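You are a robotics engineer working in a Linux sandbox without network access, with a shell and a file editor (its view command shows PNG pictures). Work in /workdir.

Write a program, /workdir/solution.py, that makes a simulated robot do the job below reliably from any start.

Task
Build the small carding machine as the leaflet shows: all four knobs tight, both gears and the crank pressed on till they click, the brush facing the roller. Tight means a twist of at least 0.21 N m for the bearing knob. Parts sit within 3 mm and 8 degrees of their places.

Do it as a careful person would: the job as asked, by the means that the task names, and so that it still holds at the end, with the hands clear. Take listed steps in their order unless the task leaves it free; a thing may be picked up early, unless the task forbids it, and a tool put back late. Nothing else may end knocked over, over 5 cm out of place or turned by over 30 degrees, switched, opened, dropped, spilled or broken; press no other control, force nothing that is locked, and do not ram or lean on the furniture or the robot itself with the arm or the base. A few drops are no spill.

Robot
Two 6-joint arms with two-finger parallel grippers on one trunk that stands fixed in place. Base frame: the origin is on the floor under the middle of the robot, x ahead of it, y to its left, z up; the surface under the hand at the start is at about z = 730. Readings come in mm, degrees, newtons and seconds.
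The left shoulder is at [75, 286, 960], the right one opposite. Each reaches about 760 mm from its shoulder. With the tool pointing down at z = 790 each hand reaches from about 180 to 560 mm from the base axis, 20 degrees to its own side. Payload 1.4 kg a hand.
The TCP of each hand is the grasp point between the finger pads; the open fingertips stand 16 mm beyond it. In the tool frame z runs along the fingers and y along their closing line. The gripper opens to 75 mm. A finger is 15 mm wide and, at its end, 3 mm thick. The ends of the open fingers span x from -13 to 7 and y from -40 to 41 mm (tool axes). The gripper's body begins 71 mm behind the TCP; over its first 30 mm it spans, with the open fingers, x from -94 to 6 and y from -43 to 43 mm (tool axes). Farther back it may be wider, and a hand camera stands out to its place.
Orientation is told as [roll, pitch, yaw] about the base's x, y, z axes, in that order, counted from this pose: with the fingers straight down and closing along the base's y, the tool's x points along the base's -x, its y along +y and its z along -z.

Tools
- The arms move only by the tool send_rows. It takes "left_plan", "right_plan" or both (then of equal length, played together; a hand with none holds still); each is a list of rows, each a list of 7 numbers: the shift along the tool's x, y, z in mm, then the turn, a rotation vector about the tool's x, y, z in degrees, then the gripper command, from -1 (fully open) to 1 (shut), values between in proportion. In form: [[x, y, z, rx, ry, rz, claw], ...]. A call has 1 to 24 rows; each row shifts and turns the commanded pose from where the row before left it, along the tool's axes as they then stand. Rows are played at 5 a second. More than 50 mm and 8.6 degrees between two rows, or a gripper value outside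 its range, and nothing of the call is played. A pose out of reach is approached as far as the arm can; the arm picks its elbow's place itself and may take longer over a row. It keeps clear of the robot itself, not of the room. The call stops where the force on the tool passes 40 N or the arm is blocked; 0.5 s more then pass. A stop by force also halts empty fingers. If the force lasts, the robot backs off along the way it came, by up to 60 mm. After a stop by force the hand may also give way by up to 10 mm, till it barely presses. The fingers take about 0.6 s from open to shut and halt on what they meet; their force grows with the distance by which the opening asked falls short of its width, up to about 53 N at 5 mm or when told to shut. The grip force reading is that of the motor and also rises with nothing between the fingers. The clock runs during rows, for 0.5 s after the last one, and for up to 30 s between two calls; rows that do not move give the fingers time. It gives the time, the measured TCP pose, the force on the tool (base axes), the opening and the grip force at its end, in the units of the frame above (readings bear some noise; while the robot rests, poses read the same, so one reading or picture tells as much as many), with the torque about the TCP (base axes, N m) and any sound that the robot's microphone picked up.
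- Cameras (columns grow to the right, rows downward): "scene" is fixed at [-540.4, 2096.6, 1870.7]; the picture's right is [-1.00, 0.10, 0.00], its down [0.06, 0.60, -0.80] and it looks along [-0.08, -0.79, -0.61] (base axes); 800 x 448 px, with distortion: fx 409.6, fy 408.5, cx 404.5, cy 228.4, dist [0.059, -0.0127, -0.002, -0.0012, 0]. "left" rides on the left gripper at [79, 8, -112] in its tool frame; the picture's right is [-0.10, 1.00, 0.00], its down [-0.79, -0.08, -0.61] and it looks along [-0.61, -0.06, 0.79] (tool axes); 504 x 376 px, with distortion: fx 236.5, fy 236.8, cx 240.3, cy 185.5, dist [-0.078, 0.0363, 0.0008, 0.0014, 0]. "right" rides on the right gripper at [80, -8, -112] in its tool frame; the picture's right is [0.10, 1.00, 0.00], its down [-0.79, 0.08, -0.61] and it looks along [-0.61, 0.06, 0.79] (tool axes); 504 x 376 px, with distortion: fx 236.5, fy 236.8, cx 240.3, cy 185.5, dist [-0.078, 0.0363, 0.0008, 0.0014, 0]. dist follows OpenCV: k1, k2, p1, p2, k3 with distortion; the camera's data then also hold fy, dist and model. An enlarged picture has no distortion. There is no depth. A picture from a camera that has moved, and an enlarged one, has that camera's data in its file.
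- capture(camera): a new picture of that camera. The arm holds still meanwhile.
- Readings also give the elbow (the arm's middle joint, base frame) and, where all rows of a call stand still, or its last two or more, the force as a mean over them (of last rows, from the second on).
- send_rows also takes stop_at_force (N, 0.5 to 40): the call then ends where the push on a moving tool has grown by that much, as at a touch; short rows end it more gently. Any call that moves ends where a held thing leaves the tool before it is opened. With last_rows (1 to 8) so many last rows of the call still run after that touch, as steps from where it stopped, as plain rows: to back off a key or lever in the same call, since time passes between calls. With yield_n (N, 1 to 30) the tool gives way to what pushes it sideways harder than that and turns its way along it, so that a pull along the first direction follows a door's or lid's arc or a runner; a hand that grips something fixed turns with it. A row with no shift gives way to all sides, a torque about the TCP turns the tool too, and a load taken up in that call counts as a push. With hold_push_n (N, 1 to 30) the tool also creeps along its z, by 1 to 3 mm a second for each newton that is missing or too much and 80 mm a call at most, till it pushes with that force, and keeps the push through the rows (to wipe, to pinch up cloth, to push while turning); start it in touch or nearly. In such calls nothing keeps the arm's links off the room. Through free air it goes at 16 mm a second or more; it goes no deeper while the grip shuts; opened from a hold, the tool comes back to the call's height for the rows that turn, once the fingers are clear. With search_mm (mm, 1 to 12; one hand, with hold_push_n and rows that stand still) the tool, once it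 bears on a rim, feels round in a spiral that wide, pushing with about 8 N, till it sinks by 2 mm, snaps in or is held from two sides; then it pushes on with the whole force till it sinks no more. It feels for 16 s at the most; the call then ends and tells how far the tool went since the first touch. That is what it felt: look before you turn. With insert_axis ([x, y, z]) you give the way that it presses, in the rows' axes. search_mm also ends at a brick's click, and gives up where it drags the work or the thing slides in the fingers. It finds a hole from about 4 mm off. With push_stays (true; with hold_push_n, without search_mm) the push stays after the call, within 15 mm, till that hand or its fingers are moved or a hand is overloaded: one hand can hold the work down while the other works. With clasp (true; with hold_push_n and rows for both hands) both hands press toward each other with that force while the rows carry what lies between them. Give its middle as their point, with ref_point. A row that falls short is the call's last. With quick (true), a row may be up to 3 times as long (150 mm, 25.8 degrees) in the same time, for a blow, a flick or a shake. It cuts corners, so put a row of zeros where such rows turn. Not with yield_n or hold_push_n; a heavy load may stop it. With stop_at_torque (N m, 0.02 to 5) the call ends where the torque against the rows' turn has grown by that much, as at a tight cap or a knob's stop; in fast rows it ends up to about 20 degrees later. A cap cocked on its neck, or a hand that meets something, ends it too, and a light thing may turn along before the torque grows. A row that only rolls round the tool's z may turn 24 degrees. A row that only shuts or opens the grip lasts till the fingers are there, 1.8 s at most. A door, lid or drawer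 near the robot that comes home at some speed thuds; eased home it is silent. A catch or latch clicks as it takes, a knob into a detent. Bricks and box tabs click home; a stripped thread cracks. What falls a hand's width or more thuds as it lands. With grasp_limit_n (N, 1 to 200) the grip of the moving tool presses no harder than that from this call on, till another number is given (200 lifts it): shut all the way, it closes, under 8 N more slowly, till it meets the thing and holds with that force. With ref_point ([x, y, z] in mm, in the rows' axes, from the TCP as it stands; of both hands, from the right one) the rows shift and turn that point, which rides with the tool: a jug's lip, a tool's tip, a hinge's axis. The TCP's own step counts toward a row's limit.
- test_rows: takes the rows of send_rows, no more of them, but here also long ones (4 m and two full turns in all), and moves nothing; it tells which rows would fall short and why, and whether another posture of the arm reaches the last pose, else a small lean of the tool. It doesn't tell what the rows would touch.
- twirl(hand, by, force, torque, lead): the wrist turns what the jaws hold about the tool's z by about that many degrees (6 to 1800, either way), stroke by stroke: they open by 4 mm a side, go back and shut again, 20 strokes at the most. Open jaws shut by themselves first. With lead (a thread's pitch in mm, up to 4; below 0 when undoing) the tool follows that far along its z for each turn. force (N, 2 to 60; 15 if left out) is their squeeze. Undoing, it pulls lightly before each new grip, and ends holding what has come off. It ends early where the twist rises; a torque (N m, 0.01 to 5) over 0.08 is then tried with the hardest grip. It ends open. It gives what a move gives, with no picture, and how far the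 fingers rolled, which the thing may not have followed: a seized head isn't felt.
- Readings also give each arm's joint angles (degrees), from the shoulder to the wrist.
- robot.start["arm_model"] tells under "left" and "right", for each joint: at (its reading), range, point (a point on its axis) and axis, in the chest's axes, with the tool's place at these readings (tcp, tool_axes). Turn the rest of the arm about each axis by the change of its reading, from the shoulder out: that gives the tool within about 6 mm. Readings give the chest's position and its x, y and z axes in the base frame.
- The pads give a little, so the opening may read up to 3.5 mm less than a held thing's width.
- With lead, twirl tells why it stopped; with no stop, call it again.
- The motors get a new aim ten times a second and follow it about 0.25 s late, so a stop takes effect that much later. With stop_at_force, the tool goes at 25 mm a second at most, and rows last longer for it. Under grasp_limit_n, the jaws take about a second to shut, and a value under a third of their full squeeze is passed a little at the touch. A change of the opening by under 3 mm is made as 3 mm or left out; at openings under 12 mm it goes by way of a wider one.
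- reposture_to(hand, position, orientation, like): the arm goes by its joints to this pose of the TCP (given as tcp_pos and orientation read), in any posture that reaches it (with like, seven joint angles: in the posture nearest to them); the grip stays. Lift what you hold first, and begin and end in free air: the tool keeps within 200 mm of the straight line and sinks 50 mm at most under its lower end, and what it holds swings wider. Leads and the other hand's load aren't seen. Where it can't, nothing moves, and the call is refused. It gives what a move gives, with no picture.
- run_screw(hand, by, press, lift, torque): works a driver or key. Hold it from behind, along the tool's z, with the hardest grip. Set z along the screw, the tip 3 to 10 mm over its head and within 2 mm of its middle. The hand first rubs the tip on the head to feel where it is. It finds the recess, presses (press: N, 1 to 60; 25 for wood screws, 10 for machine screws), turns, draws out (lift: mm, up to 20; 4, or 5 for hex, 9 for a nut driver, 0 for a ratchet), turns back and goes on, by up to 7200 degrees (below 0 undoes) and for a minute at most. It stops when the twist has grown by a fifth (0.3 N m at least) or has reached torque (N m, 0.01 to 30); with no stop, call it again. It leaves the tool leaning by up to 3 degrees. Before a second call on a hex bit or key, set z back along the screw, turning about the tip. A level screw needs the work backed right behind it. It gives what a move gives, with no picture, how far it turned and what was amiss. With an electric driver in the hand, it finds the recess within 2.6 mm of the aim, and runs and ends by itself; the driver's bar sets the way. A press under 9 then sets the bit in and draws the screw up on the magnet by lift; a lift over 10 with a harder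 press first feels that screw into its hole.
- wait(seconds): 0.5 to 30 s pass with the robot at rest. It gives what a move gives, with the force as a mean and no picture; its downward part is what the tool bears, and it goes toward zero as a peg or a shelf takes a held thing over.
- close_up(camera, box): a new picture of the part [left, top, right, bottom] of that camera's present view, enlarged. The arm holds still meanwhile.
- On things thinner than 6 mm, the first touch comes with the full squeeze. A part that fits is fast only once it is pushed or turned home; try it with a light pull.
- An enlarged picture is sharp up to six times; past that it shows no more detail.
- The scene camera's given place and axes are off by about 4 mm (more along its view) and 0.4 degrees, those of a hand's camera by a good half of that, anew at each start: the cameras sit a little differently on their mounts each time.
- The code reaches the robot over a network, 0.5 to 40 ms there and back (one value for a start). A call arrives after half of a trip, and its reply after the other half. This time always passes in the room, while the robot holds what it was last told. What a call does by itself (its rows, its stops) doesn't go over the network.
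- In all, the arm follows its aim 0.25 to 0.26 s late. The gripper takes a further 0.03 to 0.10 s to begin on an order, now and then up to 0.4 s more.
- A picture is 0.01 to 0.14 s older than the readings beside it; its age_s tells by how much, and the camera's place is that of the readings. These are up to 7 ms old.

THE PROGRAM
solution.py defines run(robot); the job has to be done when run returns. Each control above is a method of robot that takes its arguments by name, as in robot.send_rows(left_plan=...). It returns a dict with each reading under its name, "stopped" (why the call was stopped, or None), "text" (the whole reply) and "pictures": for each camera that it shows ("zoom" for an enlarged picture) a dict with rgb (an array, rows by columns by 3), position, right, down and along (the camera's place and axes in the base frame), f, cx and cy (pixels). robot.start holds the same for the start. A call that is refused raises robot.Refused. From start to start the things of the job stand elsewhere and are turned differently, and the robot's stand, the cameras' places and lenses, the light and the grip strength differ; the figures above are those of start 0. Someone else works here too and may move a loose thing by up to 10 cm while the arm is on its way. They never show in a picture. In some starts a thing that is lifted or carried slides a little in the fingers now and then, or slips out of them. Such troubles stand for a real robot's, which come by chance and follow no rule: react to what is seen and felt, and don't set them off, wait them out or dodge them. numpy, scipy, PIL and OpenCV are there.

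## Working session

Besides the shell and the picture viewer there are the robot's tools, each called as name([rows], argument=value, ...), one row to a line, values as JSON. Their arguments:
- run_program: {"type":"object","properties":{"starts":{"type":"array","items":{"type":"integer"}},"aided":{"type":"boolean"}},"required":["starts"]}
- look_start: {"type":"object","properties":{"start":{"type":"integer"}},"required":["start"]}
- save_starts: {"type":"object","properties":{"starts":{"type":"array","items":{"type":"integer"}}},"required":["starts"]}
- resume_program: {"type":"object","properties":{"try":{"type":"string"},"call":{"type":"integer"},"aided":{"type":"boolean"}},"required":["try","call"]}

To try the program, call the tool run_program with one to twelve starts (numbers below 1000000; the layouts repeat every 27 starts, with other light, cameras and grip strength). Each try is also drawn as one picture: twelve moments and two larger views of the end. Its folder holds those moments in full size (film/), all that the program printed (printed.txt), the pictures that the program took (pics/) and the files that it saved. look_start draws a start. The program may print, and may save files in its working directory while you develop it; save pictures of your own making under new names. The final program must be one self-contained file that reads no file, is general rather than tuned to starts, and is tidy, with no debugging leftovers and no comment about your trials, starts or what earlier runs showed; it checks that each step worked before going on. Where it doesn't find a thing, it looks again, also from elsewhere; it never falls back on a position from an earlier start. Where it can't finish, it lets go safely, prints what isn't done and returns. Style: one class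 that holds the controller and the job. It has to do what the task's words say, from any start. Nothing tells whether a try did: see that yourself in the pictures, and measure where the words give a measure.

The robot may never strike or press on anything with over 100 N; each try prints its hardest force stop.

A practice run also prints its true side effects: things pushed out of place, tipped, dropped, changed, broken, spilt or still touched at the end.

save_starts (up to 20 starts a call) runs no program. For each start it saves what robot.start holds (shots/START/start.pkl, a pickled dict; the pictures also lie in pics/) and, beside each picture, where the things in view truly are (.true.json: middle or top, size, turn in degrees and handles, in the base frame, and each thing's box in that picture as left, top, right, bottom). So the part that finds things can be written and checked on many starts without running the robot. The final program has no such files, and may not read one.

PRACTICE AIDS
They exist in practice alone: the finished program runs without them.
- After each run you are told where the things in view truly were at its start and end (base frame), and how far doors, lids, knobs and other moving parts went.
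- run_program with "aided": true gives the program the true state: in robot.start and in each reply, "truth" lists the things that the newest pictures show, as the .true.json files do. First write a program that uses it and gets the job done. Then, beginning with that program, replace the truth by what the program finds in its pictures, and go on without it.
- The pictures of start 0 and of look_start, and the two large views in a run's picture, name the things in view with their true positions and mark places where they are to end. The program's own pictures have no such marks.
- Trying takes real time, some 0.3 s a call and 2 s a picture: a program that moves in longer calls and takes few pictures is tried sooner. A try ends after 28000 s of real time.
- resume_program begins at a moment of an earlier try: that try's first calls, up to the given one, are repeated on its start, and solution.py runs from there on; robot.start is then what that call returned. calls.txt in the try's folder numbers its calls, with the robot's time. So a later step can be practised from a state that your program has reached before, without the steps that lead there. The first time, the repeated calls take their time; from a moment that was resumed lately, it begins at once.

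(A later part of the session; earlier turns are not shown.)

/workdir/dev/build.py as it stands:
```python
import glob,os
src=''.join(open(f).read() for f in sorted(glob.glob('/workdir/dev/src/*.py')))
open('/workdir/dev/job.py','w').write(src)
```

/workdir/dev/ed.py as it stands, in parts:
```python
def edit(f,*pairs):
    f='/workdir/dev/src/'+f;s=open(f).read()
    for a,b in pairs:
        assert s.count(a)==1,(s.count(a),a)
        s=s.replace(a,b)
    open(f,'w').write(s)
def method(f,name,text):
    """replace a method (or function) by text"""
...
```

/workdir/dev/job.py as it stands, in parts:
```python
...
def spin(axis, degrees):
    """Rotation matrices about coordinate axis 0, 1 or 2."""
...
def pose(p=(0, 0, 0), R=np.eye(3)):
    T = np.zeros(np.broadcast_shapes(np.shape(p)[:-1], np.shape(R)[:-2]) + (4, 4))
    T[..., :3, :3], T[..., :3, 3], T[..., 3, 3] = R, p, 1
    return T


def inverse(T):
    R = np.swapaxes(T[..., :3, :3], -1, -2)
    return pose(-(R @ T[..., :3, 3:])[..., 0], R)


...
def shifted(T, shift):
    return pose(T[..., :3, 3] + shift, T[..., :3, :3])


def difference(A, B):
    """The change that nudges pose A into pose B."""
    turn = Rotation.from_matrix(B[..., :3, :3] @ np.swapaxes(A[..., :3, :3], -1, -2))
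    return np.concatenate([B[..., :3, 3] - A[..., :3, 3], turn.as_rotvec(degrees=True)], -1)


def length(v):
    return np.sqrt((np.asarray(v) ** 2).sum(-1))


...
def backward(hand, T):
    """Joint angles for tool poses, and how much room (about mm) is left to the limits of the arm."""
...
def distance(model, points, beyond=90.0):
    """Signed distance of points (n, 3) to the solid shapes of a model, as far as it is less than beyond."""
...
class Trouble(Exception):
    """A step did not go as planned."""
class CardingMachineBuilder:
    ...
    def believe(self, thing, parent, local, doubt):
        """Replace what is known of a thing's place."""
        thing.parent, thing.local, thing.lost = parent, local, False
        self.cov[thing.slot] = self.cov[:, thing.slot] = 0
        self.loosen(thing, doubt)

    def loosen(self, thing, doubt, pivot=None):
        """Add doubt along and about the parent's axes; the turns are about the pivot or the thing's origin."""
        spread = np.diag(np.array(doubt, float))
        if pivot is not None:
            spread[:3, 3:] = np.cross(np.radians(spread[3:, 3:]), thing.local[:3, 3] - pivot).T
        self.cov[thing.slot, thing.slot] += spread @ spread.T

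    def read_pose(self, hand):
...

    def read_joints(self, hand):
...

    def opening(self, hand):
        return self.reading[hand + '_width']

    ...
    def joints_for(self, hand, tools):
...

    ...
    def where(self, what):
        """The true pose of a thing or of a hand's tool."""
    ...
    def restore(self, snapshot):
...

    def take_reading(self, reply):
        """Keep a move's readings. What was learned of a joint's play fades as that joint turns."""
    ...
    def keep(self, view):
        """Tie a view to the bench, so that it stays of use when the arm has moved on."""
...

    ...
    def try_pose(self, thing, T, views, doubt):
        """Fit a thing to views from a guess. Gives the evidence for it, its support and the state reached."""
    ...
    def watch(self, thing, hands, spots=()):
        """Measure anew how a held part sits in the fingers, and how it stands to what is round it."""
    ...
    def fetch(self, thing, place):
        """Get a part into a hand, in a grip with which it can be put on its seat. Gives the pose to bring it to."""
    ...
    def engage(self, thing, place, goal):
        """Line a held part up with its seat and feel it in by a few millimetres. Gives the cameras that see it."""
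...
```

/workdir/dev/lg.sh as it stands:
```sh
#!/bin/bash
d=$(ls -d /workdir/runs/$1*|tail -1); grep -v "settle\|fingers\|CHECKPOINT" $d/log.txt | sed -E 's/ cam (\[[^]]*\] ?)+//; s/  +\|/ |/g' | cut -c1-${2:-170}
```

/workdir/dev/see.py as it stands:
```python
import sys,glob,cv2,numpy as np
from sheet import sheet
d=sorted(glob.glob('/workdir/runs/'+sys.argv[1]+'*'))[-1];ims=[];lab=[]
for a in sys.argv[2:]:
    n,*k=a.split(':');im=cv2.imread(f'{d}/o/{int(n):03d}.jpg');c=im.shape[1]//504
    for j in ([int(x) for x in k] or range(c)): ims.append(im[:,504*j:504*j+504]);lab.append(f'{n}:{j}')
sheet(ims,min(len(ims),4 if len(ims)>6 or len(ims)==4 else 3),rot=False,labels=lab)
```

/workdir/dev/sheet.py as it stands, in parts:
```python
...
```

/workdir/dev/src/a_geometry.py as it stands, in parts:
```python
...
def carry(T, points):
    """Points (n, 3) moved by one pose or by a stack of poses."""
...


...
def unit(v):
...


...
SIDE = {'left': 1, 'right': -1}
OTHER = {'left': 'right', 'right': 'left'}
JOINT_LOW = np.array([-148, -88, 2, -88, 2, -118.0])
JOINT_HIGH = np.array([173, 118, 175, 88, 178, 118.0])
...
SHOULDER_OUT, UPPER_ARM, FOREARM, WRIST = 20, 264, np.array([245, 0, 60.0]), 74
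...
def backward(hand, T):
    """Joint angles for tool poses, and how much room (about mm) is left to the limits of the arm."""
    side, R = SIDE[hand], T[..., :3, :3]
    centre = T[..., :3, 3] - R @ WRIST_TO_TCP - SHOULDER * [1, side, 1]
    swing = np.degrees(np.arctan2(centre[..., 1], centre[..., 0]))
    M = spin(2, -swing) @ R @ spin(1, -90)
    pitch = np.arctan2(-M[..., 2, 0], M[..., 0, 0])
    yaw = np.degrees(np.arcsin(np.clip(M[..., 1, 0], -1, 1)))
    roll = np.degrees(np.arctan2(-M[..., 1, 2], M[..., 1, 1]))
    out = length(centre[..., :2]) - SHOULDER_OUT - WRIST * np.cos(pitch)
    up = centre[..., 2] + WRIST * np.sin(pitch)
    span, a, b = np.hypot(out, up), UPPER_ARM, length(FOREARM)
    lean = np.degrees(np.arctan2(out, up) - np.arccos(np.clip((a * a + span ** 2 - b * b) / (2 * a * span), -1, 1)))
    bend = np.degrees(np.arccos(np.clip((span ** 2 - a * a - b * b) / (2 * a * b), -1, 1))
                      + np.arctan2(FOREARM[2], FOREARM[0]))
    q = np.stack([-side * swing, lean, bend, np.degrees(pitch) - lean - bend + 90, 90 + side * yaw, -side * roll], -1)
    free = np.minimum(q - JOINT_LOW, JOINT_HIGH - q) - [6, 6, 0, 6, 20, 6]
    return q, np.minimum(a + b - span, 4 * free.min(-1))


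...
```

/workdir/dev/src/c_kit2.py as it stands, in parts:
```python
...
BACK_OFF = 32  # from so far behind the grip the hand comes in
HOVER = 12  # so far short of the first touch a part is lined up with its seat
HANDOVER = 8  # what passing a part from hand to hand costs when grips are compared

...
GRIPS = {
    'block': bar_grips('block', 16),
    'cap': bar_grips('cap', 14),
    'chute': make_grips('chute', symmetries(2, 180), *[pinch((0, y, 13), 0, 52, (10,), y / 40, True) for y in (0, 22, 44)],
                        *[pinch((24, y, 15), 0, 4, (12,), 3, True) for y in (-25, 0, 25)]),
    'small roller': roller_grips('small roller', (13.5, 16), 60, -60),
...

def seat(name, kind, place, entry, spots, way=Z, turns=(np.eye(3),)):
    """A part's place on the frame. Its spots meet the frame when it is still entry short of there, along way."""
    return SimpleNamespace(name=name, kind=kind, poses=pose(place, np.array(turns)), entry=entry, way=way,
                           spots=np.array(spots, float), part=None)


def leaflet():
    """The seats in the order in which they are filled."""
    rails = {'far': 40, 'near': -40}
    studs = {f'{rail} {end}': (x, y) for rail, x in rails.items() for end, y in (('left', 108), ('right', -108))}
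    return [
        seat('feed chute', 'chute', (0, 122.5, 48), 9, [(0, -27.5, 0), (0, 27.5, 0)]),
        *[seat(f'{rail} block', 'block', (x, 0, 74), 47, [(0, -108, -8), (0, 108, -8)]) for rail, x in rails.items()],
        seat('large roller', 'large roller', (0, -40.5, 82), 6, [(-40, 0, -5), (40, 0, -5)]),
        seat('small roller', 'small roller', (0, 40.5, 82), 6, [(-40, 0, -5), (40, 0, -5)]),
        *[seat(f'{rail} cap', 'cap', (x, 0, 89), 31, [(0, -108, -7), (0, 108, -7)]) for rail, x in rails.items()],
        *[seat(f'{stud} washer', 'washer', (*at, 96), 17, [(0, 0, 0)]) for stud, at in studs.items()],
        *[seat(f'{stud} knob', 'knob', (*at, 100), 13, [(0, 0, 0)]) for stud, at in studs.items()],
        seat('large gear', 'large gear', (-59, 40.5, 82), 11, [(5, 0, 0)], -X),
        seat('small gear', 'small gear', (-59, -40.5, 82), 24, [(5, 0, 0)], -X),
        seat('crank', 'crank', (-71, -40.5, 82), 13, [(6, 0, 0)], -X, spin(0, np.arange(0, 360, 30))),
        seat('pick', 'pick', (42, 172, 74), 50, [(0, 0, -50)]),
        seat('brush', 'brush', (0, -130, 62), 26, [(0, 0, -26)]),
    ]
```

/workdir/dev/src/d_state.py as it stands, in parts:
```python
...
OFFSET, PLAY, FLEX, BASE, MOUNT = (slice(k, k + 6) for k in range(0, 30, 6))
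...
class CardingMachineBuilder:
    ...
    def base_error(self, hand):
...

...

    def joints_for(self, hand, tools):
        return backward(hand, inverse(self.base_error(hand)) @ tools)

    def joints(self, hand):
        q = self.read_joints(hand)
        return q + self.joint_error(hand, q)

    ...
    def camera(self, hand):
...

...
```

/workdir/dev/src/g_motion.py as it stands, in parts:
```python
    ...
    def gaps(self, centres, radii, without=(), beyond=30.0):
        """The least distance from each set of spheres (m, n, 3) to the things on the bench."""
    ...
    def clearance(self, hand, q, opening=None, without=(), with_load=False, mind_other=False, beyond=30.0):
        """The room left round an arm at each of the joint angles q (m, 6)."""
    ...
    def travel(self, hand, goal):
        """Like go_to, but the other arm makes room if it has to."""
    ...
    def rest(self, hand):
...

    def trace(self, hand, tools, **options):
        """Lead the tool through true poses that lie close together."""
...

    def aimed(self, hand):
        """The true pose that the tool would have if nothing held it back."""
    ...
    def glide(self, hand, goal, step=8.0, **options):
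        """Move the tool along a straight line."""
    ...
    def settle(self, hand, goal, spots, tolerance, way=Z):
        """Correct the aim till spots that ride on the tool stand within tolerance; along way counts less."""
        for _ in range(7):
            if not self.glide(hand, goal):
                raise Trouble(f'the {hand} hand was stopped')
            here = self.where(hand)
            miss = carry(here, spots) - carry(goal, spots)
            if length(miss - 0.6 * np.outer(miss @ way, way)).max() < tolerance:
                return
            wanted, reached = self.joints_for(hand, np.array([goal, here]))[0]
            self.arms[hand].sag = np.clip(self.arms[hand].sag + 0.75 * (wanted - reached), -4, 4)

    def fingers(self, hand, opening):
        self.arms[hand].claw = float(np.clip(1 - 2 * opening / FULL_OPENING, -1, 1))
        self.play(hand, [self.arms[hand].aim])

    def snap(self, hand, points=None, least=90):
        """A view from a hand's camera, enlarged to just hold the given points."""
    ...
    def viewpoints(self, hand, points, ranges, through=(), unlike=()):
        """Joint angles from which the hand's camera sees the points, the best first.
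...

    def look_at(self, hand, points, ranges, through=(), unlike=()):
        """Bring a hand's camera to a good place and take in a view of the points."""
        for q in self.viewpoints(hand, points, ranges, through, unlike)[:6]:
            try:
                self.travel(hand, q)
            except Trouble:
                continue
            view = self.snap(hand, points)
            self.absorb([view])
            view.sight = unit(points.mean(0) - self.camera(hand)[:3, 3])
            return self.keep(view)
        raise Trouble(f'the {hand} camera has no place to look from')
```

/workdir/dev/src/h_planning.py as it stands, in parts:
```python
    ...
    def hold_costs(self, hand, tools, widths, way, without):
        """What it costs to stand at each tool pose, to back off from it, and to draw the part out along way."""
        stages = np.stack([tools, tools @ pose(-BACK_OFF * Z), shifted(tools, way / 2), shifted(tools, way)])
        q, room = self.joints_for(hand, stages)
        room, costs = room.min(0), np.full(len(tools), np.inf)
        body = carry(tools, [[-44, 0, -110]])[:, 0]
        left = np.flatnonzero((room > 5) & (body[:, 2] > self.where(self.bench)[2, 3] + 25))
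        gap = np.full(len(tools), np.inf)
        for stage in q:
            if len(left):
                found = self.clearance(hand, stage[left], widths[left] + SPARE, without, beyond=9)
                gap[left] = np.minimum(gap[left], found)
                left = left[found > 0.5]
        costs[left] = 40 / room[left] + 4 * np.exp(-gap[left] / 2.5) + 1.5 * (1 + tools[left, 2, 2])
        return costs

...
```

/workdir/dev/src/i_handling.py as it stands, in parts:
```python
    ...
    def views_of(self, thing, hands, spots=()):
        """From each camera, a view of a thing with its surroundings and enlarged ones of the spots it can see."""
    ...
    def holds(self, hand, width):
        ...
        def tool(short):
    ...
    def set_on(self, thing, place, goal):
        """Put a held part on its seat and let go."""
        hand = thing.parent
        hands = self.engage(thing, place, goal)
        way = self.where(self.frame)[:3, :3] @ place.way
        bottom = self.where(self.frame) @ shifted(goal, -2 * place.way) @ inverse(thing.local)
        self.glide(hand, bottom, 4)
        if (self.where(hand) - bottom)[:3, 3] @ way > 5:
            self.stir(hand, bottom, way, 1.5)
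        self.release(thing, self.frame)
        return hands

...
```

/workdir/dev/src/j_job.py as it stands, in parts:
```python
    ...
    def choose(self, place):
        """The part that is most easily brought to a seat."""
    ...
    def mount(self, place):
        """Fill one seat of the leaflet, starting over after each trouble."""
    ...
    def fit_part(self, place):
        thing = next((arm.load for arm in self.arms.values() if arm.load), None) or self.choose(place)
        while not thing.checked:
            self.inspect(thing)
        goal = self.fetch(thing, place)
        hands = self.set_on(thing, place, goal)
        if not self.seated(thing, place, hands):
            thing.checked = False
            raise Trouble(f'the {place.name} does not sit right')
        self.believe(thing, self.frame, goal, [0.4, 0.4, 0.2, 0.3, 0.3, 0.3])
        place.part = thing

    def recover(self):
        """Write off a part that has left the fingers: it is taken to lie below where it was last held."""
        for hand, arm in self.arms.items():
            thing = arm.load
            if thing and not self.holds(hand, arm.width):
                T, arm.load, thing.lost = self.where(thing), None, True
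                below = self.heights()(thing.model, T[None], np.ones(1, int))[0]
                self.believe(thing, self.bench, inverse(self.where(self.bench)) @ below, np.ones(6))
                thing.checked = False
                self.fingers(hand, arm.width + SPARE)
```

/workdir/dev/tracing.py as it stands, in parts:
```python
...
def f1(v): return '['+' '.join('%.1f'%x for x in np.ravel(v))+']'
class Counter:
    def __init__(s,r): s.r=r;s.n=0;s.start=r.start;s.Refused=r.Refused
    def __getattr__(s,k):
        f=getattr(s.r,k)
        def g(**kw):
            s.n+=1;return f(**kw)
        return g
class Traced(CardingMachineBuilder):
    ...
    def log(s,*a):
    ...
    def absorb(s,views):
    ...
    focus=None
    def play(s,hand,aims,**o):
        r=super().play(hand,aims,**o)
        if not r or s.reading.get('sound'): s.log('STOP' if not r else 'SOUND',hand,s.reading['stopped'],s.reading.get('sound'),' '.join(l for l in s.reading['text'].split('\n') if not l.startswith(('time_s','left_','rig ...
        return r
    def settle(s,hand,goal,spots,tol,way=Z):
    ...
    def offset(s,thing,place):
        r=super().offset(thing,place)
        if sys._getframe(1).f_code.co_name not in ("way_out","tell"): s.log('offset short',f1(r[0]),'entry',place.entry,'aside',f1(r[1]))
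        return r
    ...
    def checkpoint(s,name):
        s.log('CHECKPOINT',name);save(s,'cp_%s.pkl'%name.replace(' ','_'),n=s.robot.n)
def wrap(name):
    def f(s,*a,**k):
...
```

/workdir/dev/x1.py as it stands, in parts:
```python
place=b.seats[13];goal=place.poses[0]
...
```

```bash
cd /workdir/dev; cat > e1.py <<'EOF'
from ed import *
method('g_motion.py','play','''
    def play(self, hand, aims, opening=None, **options):
        """Set the fingers, then command a run of poses. Gives False where the robot ended it early."""
        arm = self.arms[hand]
        if opening is not None:
            arm.claw, aims = float(np.clip(1 - 2 * opening / FULL_OPENING, -1, 1)), [arm.aim, *aims]
        for first in range(0, len(aims), 24):
            chunk = np.asarray(aims[first:first + 24])
            steps = inverse(np.concatenate([[arm.aim], chunk[:-1]])) @ chunk
            rows = np.c_[steps[:, :3, 3], Rotation.from_matrix(steps[:, :3, :3]).as_rotvec(degrees=True),
                         np.full(len(steps), arm.claw)]
            try:
                self.take_reading(self.robot.send_rows(**{hand + '_plan': rows.round(4).tolist()}, **options))
            except self.robot.Refused as refusal:
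                raise Trouble(f'a move of the {hand} arm was refused: {refusal}') from refusal
            arm.aim = chunk[-1]
            if self.reading['stopped'] or 'out of reach' in self.reading['text']:
                arm.aim = self.read_pose(hand)
                return False
        return True
''')
method('g_motion.py','fingers','''
    def fingers(self, hand, opening):
        self.play(hand, [], opening)
''')
edit('g_motion.py',('''            if not self.glide(hand, goal):
                raise Trouble(f'the {hand} hand was stopped')''','''            if length(difference(self.aimed(hand), goal)) > 0.2 and not self.glide(hand, goal):
                raise Trouble(f'the {hand} hand was stopped')'''))
method('i_handling.py','seated','''
    def seated(self, thing, place, goal, hands):
        """Whether the cameras show a part on its seat rather than where the fingers left it."""
        views = self.views_of(thing, hands)
        thing.lost = True
        self.absorb(views)
        trials = [self.try_pose(thing, T, views, [1, 1, 1.5, 2, 2, 1])
                  for T in (self.where(self.frame) @ goal, self.where(thing))]
        best = max(trials, key=lambda trial: trial.evidence)
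        self.restore(best.state)
        short, aside = self.offset(thing, place)
        return best.support > FOUND and np.abs(short).max() < 1.8 and aside.max() < 2.5
''')
open('src/i_screwing.py','w').write('''
    # ------------------------------------------------------------ screwing

    def best_stroke(self, thing, place):
        """The hand, and its tool poses on the frame, that turn a knob clockwise farthest in one go."""
        grips, frame, options = GRIPS['knob'], self.where(self.frame), []
        tools = place.poses[0] @ grips.tool.reshape(len(grips.turns), -1, 4, 4)[:, grips.cost[:len(grips.cost) // len(grips.turns)] == 0]
        for hand in SIDE:
            q, room = self.joints_for(hand, frame @ shifted(tools, np.outer([-2, 7], Z)[:, None, None]))
            free = room.min(0) > 6
            for level in q:
                if free.any():
                    free[free] = self.clearance(hand, level[free], KNOB_OPENING, [thing], beyond=9) > 4
            ahead = np.cumprod([np.roll(free, k, 0) for k in range(13)], 0).sum(0)
            merit = ahead - tools[..., 2, 2]
            turn, grip = np.unravel_index(merit.argmax(), merit.shape)
            options.append((merit.max(), hand, tools[turn, grip], 15 * (ahead[turn, grip] - 1)))
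        _, hand, first, sweep = max(options, key=lambda option: option[0])
        if sweep < 30:
            raise Trouble(f'no room to turn the {place.name}')
        turns = pose(R=spin(2, -np.linspace(0, sweep, 2 * sweep // 15 + 1)))
        return hand, place.poses[0] @ turns @ inverse(place.poses[0]) @ first, sweep

    def knob_height(self, thing, place, hand):
        """Measure how far a knob on its stud still is from its seat."""
        self.believe(thing, self.frame, shifted(place.poses[0], self.offset(thing, place)[0] * Z), [0.2, 0.2, 1.5, 0.5, 0.5, 0.1])
        self.absorb(self.views_of(thing, [hand]))
        if thing.support < FOUND:
            thing.checked = False
            raise Trouble(f'the {place.name} is not seen on its stud')
        return self.offset(thing, place)[0][0]

    def screw(self, thing, place):
        """Run a knob down its stud, stroke by stroke, till it takes the twist."""
        hand, stroke, sweep = self.best_stroke(thing, place)

        def tools(height):
            return self.where(self.frame) @ shifted(stroke, height * Z)

        self.fingers(hand, KNOB_OPENING)
        self.travel(hand, self.joints_for(hand, tools(self.offset(thing, place)[0][0] + BACK_OFF)[0])[0])
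        for count in range(int(2 * 360 * place.entry / PITCH / sweep)):
            height = self.knob_height(thing, place, hand) if count % 4 == 0 else self.offset(thing, place)[0][0]
            self.settle(hand, tools(height)[0], [8 * Z], 2.5)
            stopped = not self.trace(hand, tools(height - 2)[1:], opening=0, stop_at_torque=TWIST)
            tight = stopped and 'torque' in (self.reading['stopped'] or '') and self.holds(hand, 28)
            self.fingers(hand, KNOB_OPENING)
            if tight and self.knob_height(thing, place, hand) < 0.8:
                self.glide(hand, shifted(self.where(hand), 25 * Z))
                return
            if not stopped:
                thing.local = shifted(thing.local, -min(PITCH * sweep / 360, max(height, 0)) * Z)
            reached = length(difference(tools(height), self.aimed(hand)[None])).argmin()
            self.trace(hand, tools(height)[:reached + 1:2][::-1], quick=True)
        raise Trouble(f'the {place.name} does not get tight')
''')
edit('c_kit2.py',("HANDOVER = 8","KNOB_OPENING = 42  # the fingers swing back round a knob at this width\nPITCH = 1.0\nTWIST = 0.35  # N m at which a knob is left; it is tight from 0.21 on\nHANDOVER = 8"))
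edit('j_job.py',('''        if not self.seated(thing, place, hands):
''','''        if place.kind == 'knob':
            self.screw(thing, place)
        elif not self.seated(thing, place, goal, hands):
'''))
edit('i_handling.py',('''        bottom = self.where(self.frame) @ shifted(goal, -2 * place.way) @ inverse(thing.local)
''','''        bottom = self.where(self.frame) @ shifted(goal, (place.rest - 2) * place.way) @ inverse(thing.local)
'''))
edit('c_kit2.py',("way=Z, turns=(np.eye(3),)):","way=Z, turns=(np.eye(3),), rest=0):"),("entry=entry, way=way,","entry=entry, way=way, rest=rest,"),
 ("13, [(0, 0, 0)]) for stud","13, [(0, 0, 0)], rest=6) for stud"))
EOF
python3 e1.py; cd ..; python3 - <<'EOF'
s=open('/workdir/dev/tracing.py').read()
s=s.replace("""    def play(s,hand,aims,**o):
        r=super().play(hand,aims,**o)""","""    def knob_height(s,*a):
        r=super().knob_height(*a);s.log('height %.2f'%r);return r
    def best_stroke(s,*a):
        r=super().best_stroke(*a);s.log('stroke',r[0],r[2],f1(r[1][0,:3,2]));return r
    def play(s,hand,aims,opening=None,**o):
        r=super().play(hand,aims,opening,**o)""")
s=s.replace("""' '.join(l for l in s.reading['text'].split('\\n') if not l.startswith(('time_s','left_','right_','chest')))[:400],'q',f1(backward(hand,aims[-1])[0]),f1(s.read_joints(hand)))""","""'' if s.reading['stopped'] else s.reading['text'][-300:] if not r else '','q',f1(s.read_joints(hand)))""")
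s=s.replace('("way_out","tell")','("way_out","tell","screw","knob_height")')
s=s.replace("""        def g(**kw):
            s.n+=1;return f(**kw)""","""        def g(**kw):
            s.n+=1;t=time.time();r=f(**kw);s.spent[k]=s.spent.get(k,0)+time.time()-t;return r""").replace("s.r=r;s.n=0;","s.r=r;s.n=0;s.spent={};s.t0=time.time();")
s=s.replace("s.log('CHECKPOINT',name);","s.log('real %.0f'%(time.time()-s.robot.t0),{k:round(v) for k,v in s.robot.spent.items()});s.log('CHECKPOINT',name);")
open('/workdir/dev/tracing.py','w').write(s)
EOF
./mk.sh 028 end 15
```

```text
 568   636 CHECKPOINT end
/workdir/runs/028_start22
```

resume_program(try="028_start22", call=568)

```text
start 22: the program ran to its end; ended at 1084 s after 285 calls; force stops 0; side effects: none; picture: runs/035_start22/film.png
truly, at the start (base frame, mm): feed chute middle [314.0, 145.0, 749.0], turned -2.0 degrees; bearing block middle [395.0, 378.0, 747.0], turned 0.0 degrees; bearing cap middle [395.0, -338.0, 746.0], turned 0.0 degrees; brass washer middle [260.0, -70.0, 749.0], turned -90.0 degrees; brass washer middle [260.0, -120.0, 749.0], turned -90.0 degrees; bearing block middle [374.0, 474.0, 744.0], turned 171.0 degrees; bearing cap middle [395.0, -386.0, 746.0], turned 0.0 degrees; brass washer middle [260.0, -170.0, 749.0], turned -90.0 degrees; brass washer middle [260.0, -220.0, 749.0], turned -90.0 degrees; large carding roller middle [467.0, 277.0, 798.0], turned -90.0 degrees; small carding roller middle [474.0, -243.0, 768.0], turned -90.0 degrees; packer brush middle [335.0, -93.0, 777.0], turned -90.0 degrees; batt pick middle [335.0, 25.0, 793.0], turned -90.0 degrees; bearing knob middle [264.0, 246.0, 755.0], turned -121.0 degrees; bearing knob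 middle [353.0, -23.0, 755.0], turned 92.0 degrees; bearing knob middle [210.0, -129.0, 746.0], turned 163.0 degrees
truly, at the end (base frame, mm): feed chute middle [485.0, 127.0, 797.0], turned 90.0 degrees; bearing block middle [445.0, 5.0, 813.0], turned -90.0 degrees; bearing cap middle [446.0, 5.0, 828.0], turned 90.0 degrees; bearing block middle [526.0, 5.0, 813.0], turned 90.0 degrees; bearing cap middle [526.0, 5.0, 828.0], turned 90.0 degrees; brass washer middle [525.0, -103.0, 837.0], turned -111.0 degrees; brass washer middle [446.0, -104.0, 837.0], turned 147.0 degrees; large carding roller middle [472.0, -36.0, 821.0], turned -91.0 degrees; small carding roller middle [480.0, 45.0, 821.0], turned -91.0 degrees; packer brush middle [335.0, -94.0, 777.0], turned -90.0 degrees; batt pick middle [335.0, 25.0, 793.0], turned -90.0 degrees; bearing knob middle [525.0, 113.0, 855.0], turned -83.0 degrees; bearing knob middle [525.0, -103.0, 855.0], turned -1.0 degrees; bearing knob middle [210.0, -129.0, 746.0], turned 163.0 degrees; large yellow gear middle [325.0, 273.0, 798.0], turned -90.0 degrees; small yellow gear middle [335.0, -181.0, 759.0], turned -90.0 degrees
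near left knob: the knob is not where it was
near left knob: the right camera has no place to look from
near left knob: the right camera has no place to look from
near left knob: the right camera has no place to look from
near left knob: the right camera has no place to look from
near left knob: the right camera has no place to look from
```

```bash
cd /workdir; dev/lg.sh 035 150 | grep -v look
```

```text
 568   636 real 0 {}
 568   636 > mount far left knob
 568   636  > inspect knob
 572   642   find knob True 0.78 [414.1 195.3 755.9] up [-0.0 -0.0 1.0]
 572   642  plan knob 1.6 left at[3.5 2.0 33.9] z[-0.4 -0.2 -0.9]
 572   642  > grasp knob
 585   656  plan knob 0.8 left at[3.5 2.0 33.6] z[-0.4 -0.2 -0.9]
 585   656  > engage knob far left knob
 602   673   offset short [5.6] entry 13 aside [0.3]
 603   674  > release knob frame
 605   677  > screw knob far left knob
 605   677   stroke left 150 [0.2 0.4 -0.9]
 609   686   STOP left None None 
right_width: 32.3
right_finger_force: 0.0
right_joint angles: [-4.4, -17.4, 0.0, 110.5, 71.3, 87.4, -2.7]
right_elbow: [0.8, -295.0, 1212.0]
left joints allow a turn about the tool's z of: [0.0, -30.0]
chest position: [0.0, 0.0, 960.1]
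chest axes: [[1.0, 0.0, 0.0], [0.0, 1.0, 0.0], [0.0, 0.0, 1.0]] q [26.5 58.6 31.7 87.1 117.3 79.7]
 611   687   height 5.62
 629   726   height 3.96
 670   782   height 2.35
 705   833   height 0.61
 720   860   STOP left stopped in row 13 (left hand): the torque grew by the amount asked; the commanded pose is now the measured one None  q [21.5 39
 722   861   height -0.13
 723   862 real 173 {'send_rows': 158, 'close_up': 6}
 723   862 > mount far right knob
 723   862  > inspect knob
 727   869   find knob True 0.83 [503.1 -73.2 755.4] up [0.0 -0.0 1.0]
 727   869  plan knob 1.3 right at[-2.8 2.8 33.9] z[0.4 -0.4 -0.9]
 727   869  > grasp knob
 739   884  plan knob 0.8 right at[-3.0 2.8 34.4] z[0.4 -0.4 -0.9]
 739   884  > engage knob far right knob
 761   903   offset short [6.0] entry 13 aside [0.5]
 762   905  > release knob frame
 764   907  > screw knob far right knob
 764   907   stroke right 135 [0.0 0.3 -0.9]
 768   912   height 5.38
 786   949   height 4.13
 803   984   height 2.71
 820  1020   height 1.17
 838  1056   height -0.22
 840  1060   STOP right stopped in row 5 (right hand): the torque grew by the amount asked; the commanded pose is now the measured one None  q [20.7 5
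 842  1061   height -0.17
 843  1062 real 340 {'send_rows': 310, 'close_up': 12}
 843  1062 > mount near left knob
 843  1062  > inspect knob
 848  1073   find knob True 0.80 [359.9 -178.8 747.0] up [-0.0 -0.0 1.0]
 848  1073  plan knob 1.9 left at[-0.0 0.0 35.0] z[0.0 0.0 -1.0]
 848  1073  > grasp knob
 853  1084   TROUBLE the knob is not where it was
 853  1084  > recover
 853  1084  > inspect knob
 853  1084  > recover
 853  1084  > inspect knob
 853  1084  > recover
 853  1084  > inspect knob
 853  1084  > recover
 853  1084  > inspect knob
 853  1084  > recover
 853  1084  > inspect knob
 853  1084  > recover
 853  1084  TROUBLE the near left knob could not be fitted
 853  1084                                             ~~~~~~~^^^
  File "/workdir/dev/tracing.py", line 56, in f
    try: return getattr(CardingMachineBuilder,name)(s,*a,**k)
                ~~~~~~~~~~~~~~~~~~~~~~~~~~~~~~~~~~~^^^^^^^^^^
  File "/workdir/dev/job.py", line 1871, in mount
    raise Trouble(f'the {place.name} could not be fitted')
job.Trouble: the near left knob could not be fitted
```

```bash
cd /workdir; sed -n '/mount near left knob/,$p' runs/035*/log.txt | head -16 | cut -c1-220; grep -n "settle" runs/035*/log.txt | sed -n 6,40p | cut -c1-80; ls runs/035*/o | tail -1; python3 dev/see.py 035 $(ls runs/035*/o | tail -3 | sed 's/.jpg//')
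```

```text
 843  1062 > mount near left knob
 843  1062  > inspect knob
 846  1069   look#141 r cam [0.9 0.3 -0.0] | frame 0.00/0  | knob 0.76/101 [-0.0 -0.0 -0.0 0.0 -0.0 2.4]
 848  1073   look#142 r cam [0.1 0.7 0.1] | frame 0.00/0  | knob 0.79/121 [0.0 0.0 0.0 0.1 -0.0 1.7]
 848  1073   find knob True 0.80 [359.9 -178.8 747.0] up [-0.0 -0.0 1.0]
 848  1073  plan knob 1.9 left at[-0.0 0.0 35.0] z[0.0 0.0 -1.0]
 848  1073  > grasp knob
 849  1076   fingers left 38 -> 37.7
 852  1084   settle left 0 miss [-1.4 0.3 3.6]
 853  1084   look#143 l cam [0.7 -0.1 0.2] | frame 0.00/0  | knob 0.00/0 [0.0 0.0 0.0 0.0 0.0 0.0]
 853  1084   TROUBLE the knob is not where it was
 853  1084  > recover
 853  1084  > inspect knob
 853  1084   TROUBLE the right camera has no place to look from
 853  1084  > recover
 853  1084  > inspect knob
41: 613   690   settle left 2 miss [-0.8 0.8 4.3]
43: 617   699   settle left 1 miss [-0.5 1.5 3.1]
45: 621   708   settle left 1 miss [-0.6 1.4 3.3]
47: 625   718   settle left 1 miss [-0.2 1.3 2.6]
51: 636   732   settle left 7 miss [-2.9 0.8 -4.3]
53: 646   746   settle left 7 miss [-5.6 2.0 -8.1]
55: 656   759   settle left 7 miss [-0.6 0.9 -2.0]
57: 666   773   settle left 7 miss [-6.4 2.4 -5.8]
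61: 677   787   settle left 7 miss [-6.6 2.8 -9.1]
63: 687   801   settle left 7 miss [-2.9 1.8 -5.3]
65: 697   815   settle left 7 miss [-2.7 1.2 -3.6]
67: 701   824   settle left 1 miss [-1.5 0.8 0.7]
71: 706   834   settle left 1 miss [-1.4 1.3 0.7]
73: 710   843   settle left 1 miss [-1.9 1.6 0.5]
75: 719   856   settle left 6 miss [-6.7 2.3 -8.2]
90: 730   878   settle right 0 miss [1.2 3.4 3.6]
92: 734   881   settle right 3 miss [0.7 -0.0 0.5]
94: 736   882   settle right 1 miss [0.7 -0.3 0.5]
100: 751   898   settle right 5 miss [0.1 -0.6 2.0]
102: 758   902   settle right 5 miss [0.3 -0.4 0.6]
112: 770   915   settle right 2 miss [0.1 0.9 -0.3]
114: 774   924   settle right 1 miss [0.6 1.5 3.2]
116: 778   932   settle right 1 miss [-0.2 1.5 2.0]
118: 782   941   settle right 1 miss [-0.3 1.7 4.1]
122: 787   950   settle right 1 miss [-0.8 1.0 3.6]
124: 791   959   settle right 1 miss [-0.9 0.6 3.8]
126: 795   968   settle right 1 miss [-0.5 1.0 3.9]
128: 799   976   settle right 1 miss [-1.0 0.4 3.5]
132: 804   986   settle right 1 miss [-0.9 0.4 3.9]
134: 808   994   settle right 1 miss [-0.3 1.1 4.2]
136: 812  1003   settle right 1 miss [-0.9 0.7 4.3]
138: 816  1012   settle right 1 miss [-0.8 0.4 3.5]
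142: 821  1021   settle right 1 miss [-1.5 1.3 3.1]
144: 826  1030   settle right 2 miss [0.2 0.5 0.3]
146: 830  1039   settle right 1 miss [0.6 0.7 0.9]
143.jpg
```

View /workdir/pics/sheet.png

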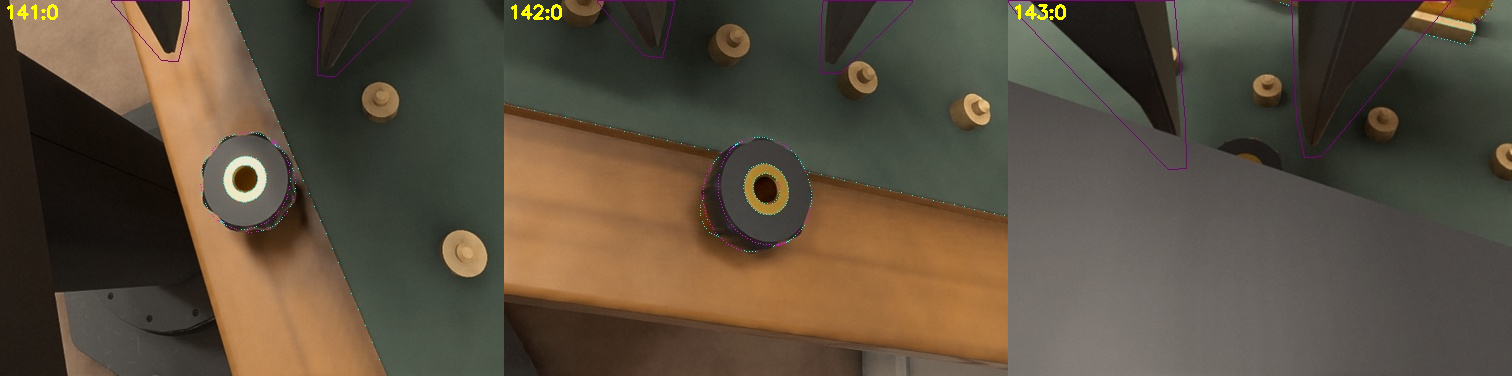

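```bash
cd /workdir/dev; cat > e1.py <<'EOF'
from ed import *
edit('a_geometry.py',('''    free = np.minimum(q - JOINT_LOW, JOINT_HIGH - q) - [6, 6, 0, 6, 20, 6]
    return q, np.minimum(a + b - span, 4 * free.min(-1))
''','''    return q, np.minimum(a + b - span, slack(q))


def slack(q):
    """How much room (about mm) joint angles leave to the stretched arm and to the joints' limits."""
    free = np.minimum(q - JOINT_LOW, JOINT_HIGH - q) - [6, 6, 0, 6, 20, 6]
    bend = np.radians(q[..., 2]) - np.arctan2(FOREARM[2], FOREARM[0])
    return np.minimum((UPPER_ARM + length(FOREARM)) * (1 - np.cos(np.maximum(bend, 0) / 2)), 4 * free.min(-1))
'''))
method('d_state.py','joints_for','''
    def joints_for(self, hand, tools):
        """True joint angles for true tool poses, and the room that is left, also to what the robot reads."""
        q, room = backward(hand, inverse(self.base_error(hand)) @ tools)
        return q, np.minimum(room, slack(q - self.arms[hand].errors[OFFSET]))
''')
edit('h_planning.py',('''        costs[left] = 40 / room[left] + 4 * np.exp(-gap[left] / 2.5) + 1.5 * (1 + tools[left, 2, 2])
''','''        if len(left):
            sight = carry(tools[left], np.linspace(self.arms[hand].mount[:3, 3], 10 * Z, 12)[:-2])
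            hidden = self.gaps(sight, 0.0, without) < 2
            hidden |= distance(TRUNK, sight.reshape(-1, 3)).reshape(len(left), -1).min(1) < 15
            costs[left] = 40 / room[left] + 4 * np.exp(-gap[left] / 2.5) + 1.5 * (1 + tools[left, 2, 2]) + 6 * hidden
'''))
method('g_motion.py','look_at','''
    def look_at(self, hand, points, ranges, through=(), unlike=()):
        """Bring a hand's camera to a good place and take in a view of the points."""
        places = self.viewpoints(hand, points, ranges, through, unlike)
        if len(places) < 20 and not self.arms[OTHER[hand]].load:
            self.rest(OTHER[hand])
            places = self.viewpoints(hand, points, ranges, through, unlike)
        for q in places[:6]:
            try:
                self.travel(hand, q)
            except Trouble:
                continue
            view = self.snap(hand, points)
            self.absorb([view])
            view.sight = unit(points.mean(0) - self.camera(hand)[:3, 3])
            return self.keep(view)
        raise Trouble(f'the {hand} camera has no place to look from')
''')
edit('j_job.py',('''                self.fingers(hand, arm.width + SPARE)
''','''                self.fingers(hand, arm.width + SPARE)
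        for hand in SIDE:
            with contextlib.suppress(Trouble):
                self.rest(hand)
'''))
edit('i_screwing.py',("room.min(0) > 6","room.min(0) > 14"),("range(13)","range(16)"))
method('i_screwing.py','screw','''
    def screw(self, thing, place):
        """Run a knob down its stud, stroke by stroke, till it takes the twist."""
        hand, stroke, sweep = self.best_stroke(thing, place)
        height = self.offset(thing, place)[0][0]

        def tools():
            return self.where(self.frame) @ shifted(stroke, (height - 2) * Z)

        self.fingers(hand, KNOB_OPENING)
        self.travel(hand, self.joints_for(hand, shifted(tools()[0], 20 * Z))[0])
        for count in range(int(2 * 360 * place.rest / PITCH / sweep) + 5):
            if count % 4 == 0:
                height = self.knob_height(thing, place, hand)
            self.settle(hand, tools()[0], [8 * Z], 2.5)
            stride = 2 if height > 1.2 else 1
            if self.trace(hand, tools()[stride::stride], opening=0, stop_at_torque=TWIST, quick=stride > 1):
                height = max(height - PITCH * sweep / 360, 0)
                thing.local = shifted(place.poses[0], height * Z)
            else:
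                resisted = 'torque' in (self.reading['stopped'] or '') and self.holds(hand, 28)
                self.fingers(hand, KNOB_OPENING)
                height = self.knob_height(thing, place, hand)
                if resisted and height < 0.8:
                    self.glide(hand, shifted(self.where(hand), 25 * Z))
                    return
            reached = length(difference(tools(), self.aimed(hand)[None])).argmin()
            self.trace(hand, tools()[:reached + 1:3][::-1], opening=KNOB_OPENING, quick=True)
        raise Trouble(f'the {place.name} does not get tight')
''')
EOF
python3 e1.py; cd ..; sed -i "s/s.reading\['text'\]\[-300:\] if not r/[l for l in s.reading['text'].split('\\\\n') if 'reach' in l] if not r/" dev/tracing.py
cat > dev/x1.py <<'EOF'
place=b.seats[15]
thing=b.choose(place);b.focus=thing
goal=b.fetch(thing,place);hand=thing.parent
b.checkpoint('gear')
hands=b.engage(thing,place,goal)
b.checkpoint('engaged')
EOF
./mk.sh 035 near_left_knob 15 dev/x1.py
```

```text
 843  1062 CHECKPOINT near left knob
/workdir/runs/035_start22
```

resume_program(try="035_start22", call=843)

```text
start 22: the program ran to its end; ended at 1407 s after 205 calls; force stops 0; side effects: sampler large gear is still touched; picture: runs/036_start22/film.png
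truly, at the start (base frame, mm): feed chute middle [314.0, 145.0, 749.0], turned -2.0 degrees; bearing block middle [395.0, 378.0, 747.0], turned 0.0 degrees; bearing cap middle [395.0, -338.0, 746.0], turned 0.0 degrees; brass washer middle [260.0, -70.0, 749.0], turned -90.0 degrees; brass washer middle [260.0, -120.0, 749.0], turned -90.0 degrees; bearing block middle [374.0, 474.0, 744.0], turned 171.0 degrees; bearing cap middle [395.0, -386.0, 746.0], turned 0.0 degrees; brass washer middle [260.0, -170.0, 749.0], turned -90.0 degrees; brass washer middle [260.0, -220.0, 749.0], turned -90.0 degrees; large carding roller middle [467.0, 277.0, 798.0], turned -90.0 degrees; small carding roller middle [474.0, -243.0, 768.0], turned -90.0 degrees; packer brush middle [335.0, -93.0, 777.0], turned -90.0 degrees; batt pick middle [335.0, 25.0, 793.0], turned -90.0 degrees; bearing knob middle [264.0, 246.0, 755.0], turned -121.0 degrees; bearing knob middle [353.0, -23.0, 755.0], turned 92.0 degrees; bearing knob middle [210.0, -129.0, 746.0], turned 163.0 degrees
truly, at the end (base frame, mm): feed chute middle [485.0, 127.0, 797.0], turned 90.0 degrees; bearing block middle [444.0, 6.0, 813.0], turned -90.0 degrees; bearing cap middle [446.0, 6.0, 828.0], turned 90.0 degrees; brass washer middle [525.0, 113.0, 837.0], turned -91.0 degrees; brass washer middle [445.0, 113.0, 837.0], turned -121.0 degrees; bearing block middle [526.0, 5.0, 813.0], turned 90.0 degrees; bearing cap middle [526.0, 5.0, 828.0], turned 90.0 degrees; brass washer middle [446.0, -103.0, 837.0], turned 147.0 degrees; large carding roller middle [472.0, -35.0, 821.0], turned -91.0 degrees; small carding roller middle [480.0, 46.0, 821.0], turned -91.0 degrees; packer brush middle [335.0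, -94.0, 777.0], turned -90.0 degrees; batt pick middle [335.0, 25.0, 793.0], turned -90.0 degrees; bearing knob middle [525.0, 113.0, 855.0], turned -83.0 degrees; bearing knob middle [525.0, -103.0, 855.0], turned -1.0 degrees; bearing knob middle [445.0, 113.0, 855.0], turned -119.0 degrees; bearing knob middle [445.0, -103.0, 855.0], turned 42.0 degrees
```

```bash
cd /workdir; dev/lg.sh 036 150 | grep -v "look#1[45]";  grep CHECK runs/036*/log.txt
```

```text
 843  1062 real 0 {}
 843  1062 > mount near left knob
 843  1062  > inspect knob
 848  1073   find knob True 0.73 [359.9 -178.9 747.0] up [-0.0 -0.0 1.0]
 848  1073  plan knob 2.6 left at[-5.3 3.1 32.1] z[0.7 -0.4 -0.6]
 848  1073  > grasp knob
 862  1091  plan knob 0.8 left at[-3.2 1.9 33.3] z[0.6 -0.4 -0.7]
 862  1091  > engage knob near left knob
 876  1107   offset short [5.9] entry 13 aside [0.3]
 877  1108  > release knob frame
 879  1111  > screw knob near left knob
 879  1111   stroke left 210 [0.0 0.0 -1.0]
 885  1122   height 5.63
 895  1150   height 3.29
 905  1178   height 0.93
 913  1204   STOP left stopped in row 13 (left hand): the torque grew by the amount asked; the commanded pose is now the measured one None  q [23.7 50
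 915  1205   height 0.06
 916  1206 real 115 {'send_rows': 99, 'close_up': 6}
 916  1206 > mount near right knob
 916  1206  > inspect knob
 921  1213   find knob True 0.63 [363.5 125.3 747.0] up [-0.0 -0.0 1.0]
 921  1213  plan knob 1.9 right at[0.0 2.7 34.5] z[-0.0 -0.3 -0.9]
 921  1213  > grasp knob
 933  1229  plan knob 0.8 right at[0.1 3.4 33.6] z[-0.0 -0.4 -0.9]
 933  1229  > engage knob near right knob
 952  1250   look#160 lr| frame 0.89/189 | knob 0.80/63 [-0.0 -0.1 0.0 0.1 0.0 0.0]
 952  1250   offset short [7.4] entry 13 aside [0.1]
 953  1251  > release knob frame
 955  1253  > screw knob near right knob
 955  1253   stroke right 210 [-0.0 0.0 -1.0]
 960  1258   look#161 r| frame 0.85/167 | knob 0.80/69 [0.1 -0.0 -0.5 -0.1 -0.5 0.0]
 960  1258   height 5.56
 970  1287   look#162 r| frame 0.81/164 | knob 0.84/67 [-0.0 -0.1 -0.0 -0.1 -0.5 0.0]
 970  1287   height 3.23
 981  1315   look#163 r| frame 0.83/163 | knob 0.85/67 [-0.0 -0.1 -0.2 -0.4 -0.4 -0.0]
 981  1315   height 0.70
 989  1341   STOP right stopped in row 14 (right hand): the torque grew by the amount asked; the commanded pose is now the measured one None  q [28.2 
 991  1342   look#164 r| frame 0.87/237 | knob 0.83/75 [-0.1 -0.0 -0.4 -0.4 0.3 0.0]
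 991  1342   height -0.39
 992  1344 real 232 {'send_rows': 204, 'close_up': 11}
 992  1344 plan large gear 1.2 left at[0.0 0.0 44.0] z[0.0 -0.0 -1.0]
 992  1344 > grasp large gear
 996  1349  look#165 l| frame 0.89/94 | large gear 0.91/71 [0.3 1.4 -0.1 0.0 -0.5 -0.0]
1001  1353  look#166 l| frame 0.88/83 | large gear 0.65/75 [1.3 0.7 -0.1 0.0 -1.1 0.5]
1005  1357 look#167 l| frame 0.85/98 | large gear 0.68/44 [0.5 0.5 0.3 -0.4 0.5 -0.3]
1005  1357 plan large gear 0.7 left at[-0.2 0.1 43.6] z[-0.0 -0.0 -1.0]
1005  1357 real 240 {'send_rows': 210, 'close_up': 12}
1005  1357 > engage large gear large gear
1013  1370  look#168 lr| frame 0.75/129 | large gear 0.78/96 [-4.7 -0.6 -2.0 1.0 -4.9 -0.2]
1019  1372  look#169 rllr| frame 0.62/242 | large gear 0.79/207 [-0.8 0.1 0.7 -0.1 -0.3 -0.1]
1024  1383  stir 1.5 [-4.2 -0.6 0.2 0.1 0.5 -0.2] -> [-3.8 -0.4 0.5 -0.0 0.8 -0.2]
1025  1388  stir 2.5 [-3.8 -0.4 0.5 -0.0 0.8 -0.2] -> [-5.0 -0.5 -0.6 0.0 1.1 -0.3]
1027  1388  look#170 lr| frame 0.57/128 | large gear 0.79/68 [0.6 0.1 -0.1 -0.0 0.3 -0.1]
1027  1388  offset short [9.2] entry 11 aside [1.2]
1037  1394  look#171 rllr| frame 0.60/265 | large gear 0.77/202 [-0.4 0.1 0.0 -0.1 0.1 -0.1]
1046  1408  stir 1.5 [-3.8 -0.4 2.3 0.1 0.5 -0.0] -> [-1.4 -0.5 1.6 -0.2 0.3 -0.1]
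1048  1408  look#172 lr| frame 0.58/91 | large gear 0.76/68 [0.5 0.1 -0.4 -0.0 0.1 -0.1]
1048  1408  offset short [4.8] entry 11 aside [2.3]
1048  1408 real 289 {'send_rows': 248, 'close_up': 17}
 843  1062 CHECKPOINT near left knob
 916  1206 CHECKPOINT near right knob
 992  1344 CHECKPOINT end
1005  1357 CHECKPOINT gear
1048  1408 CHECKPOINT engaged
```

```bash
cd /workdir; python3 dev/see.py 036 171 172
```

```text
(no output)
```

View /workdir/pics/sheet.png

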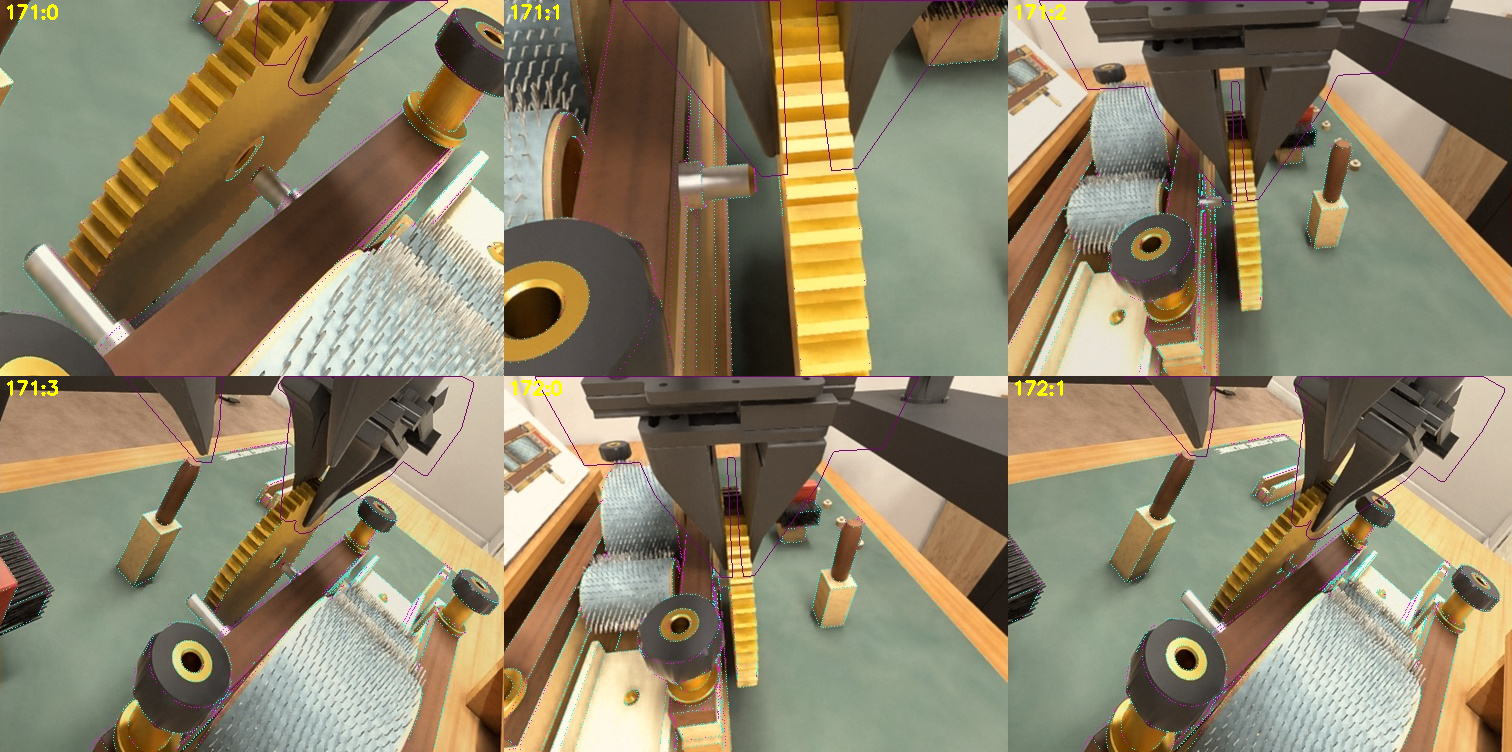

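```bash
cd /workdir; cat > dev/x1.py <<'EOF'
place=b.seats[15];goal=place.poses[0]
hand='left';thing=b.arms[hand].load;hands=list(SIDE);b.focus=thing
def tool(short): return b.where(b.frame)@shifted(goal,short*place.way)@inverse(thing.local)
def tell(x):
    s,a=b.offset(thing,place);b.log(x,'F',f1(b.reading[hand+'_ft_force']),'M',b.reading[hand+'_moment'],'w',b.opening(hand),b.reading.get('sound'),f1(s),f1(a),'dq',np.round(backward(hand,b.arms[hand].aim)[0]-b.read_joints(hand),2),f1(difference(tool(0),b.where(hand))))
for s in range(0,-46,-4):
    b.trace(hand,np.array([tool(s)]*3));tell('s %d'%s)
    if b.reading.get('sound'): break
b.loosen(b.frame,[2,2,0,0,0,.5]);b.watch(thing,hands);tell('seen')
b.glide(hand,tool(2));b.loosen(b.frame,[2,2,0,0,0,.5]);b.watch(thing,hands);tell('relaxed');b.log(f1(difference(FRAME_HOME,b.frame.local)))
b.checkpoint('pushed')
EOF
./mk.sh 036 engaged 15 dev/x1.py
```

```text
1048  1408 CHECKPOINT engaged
/workdir/runs/036_start22
```

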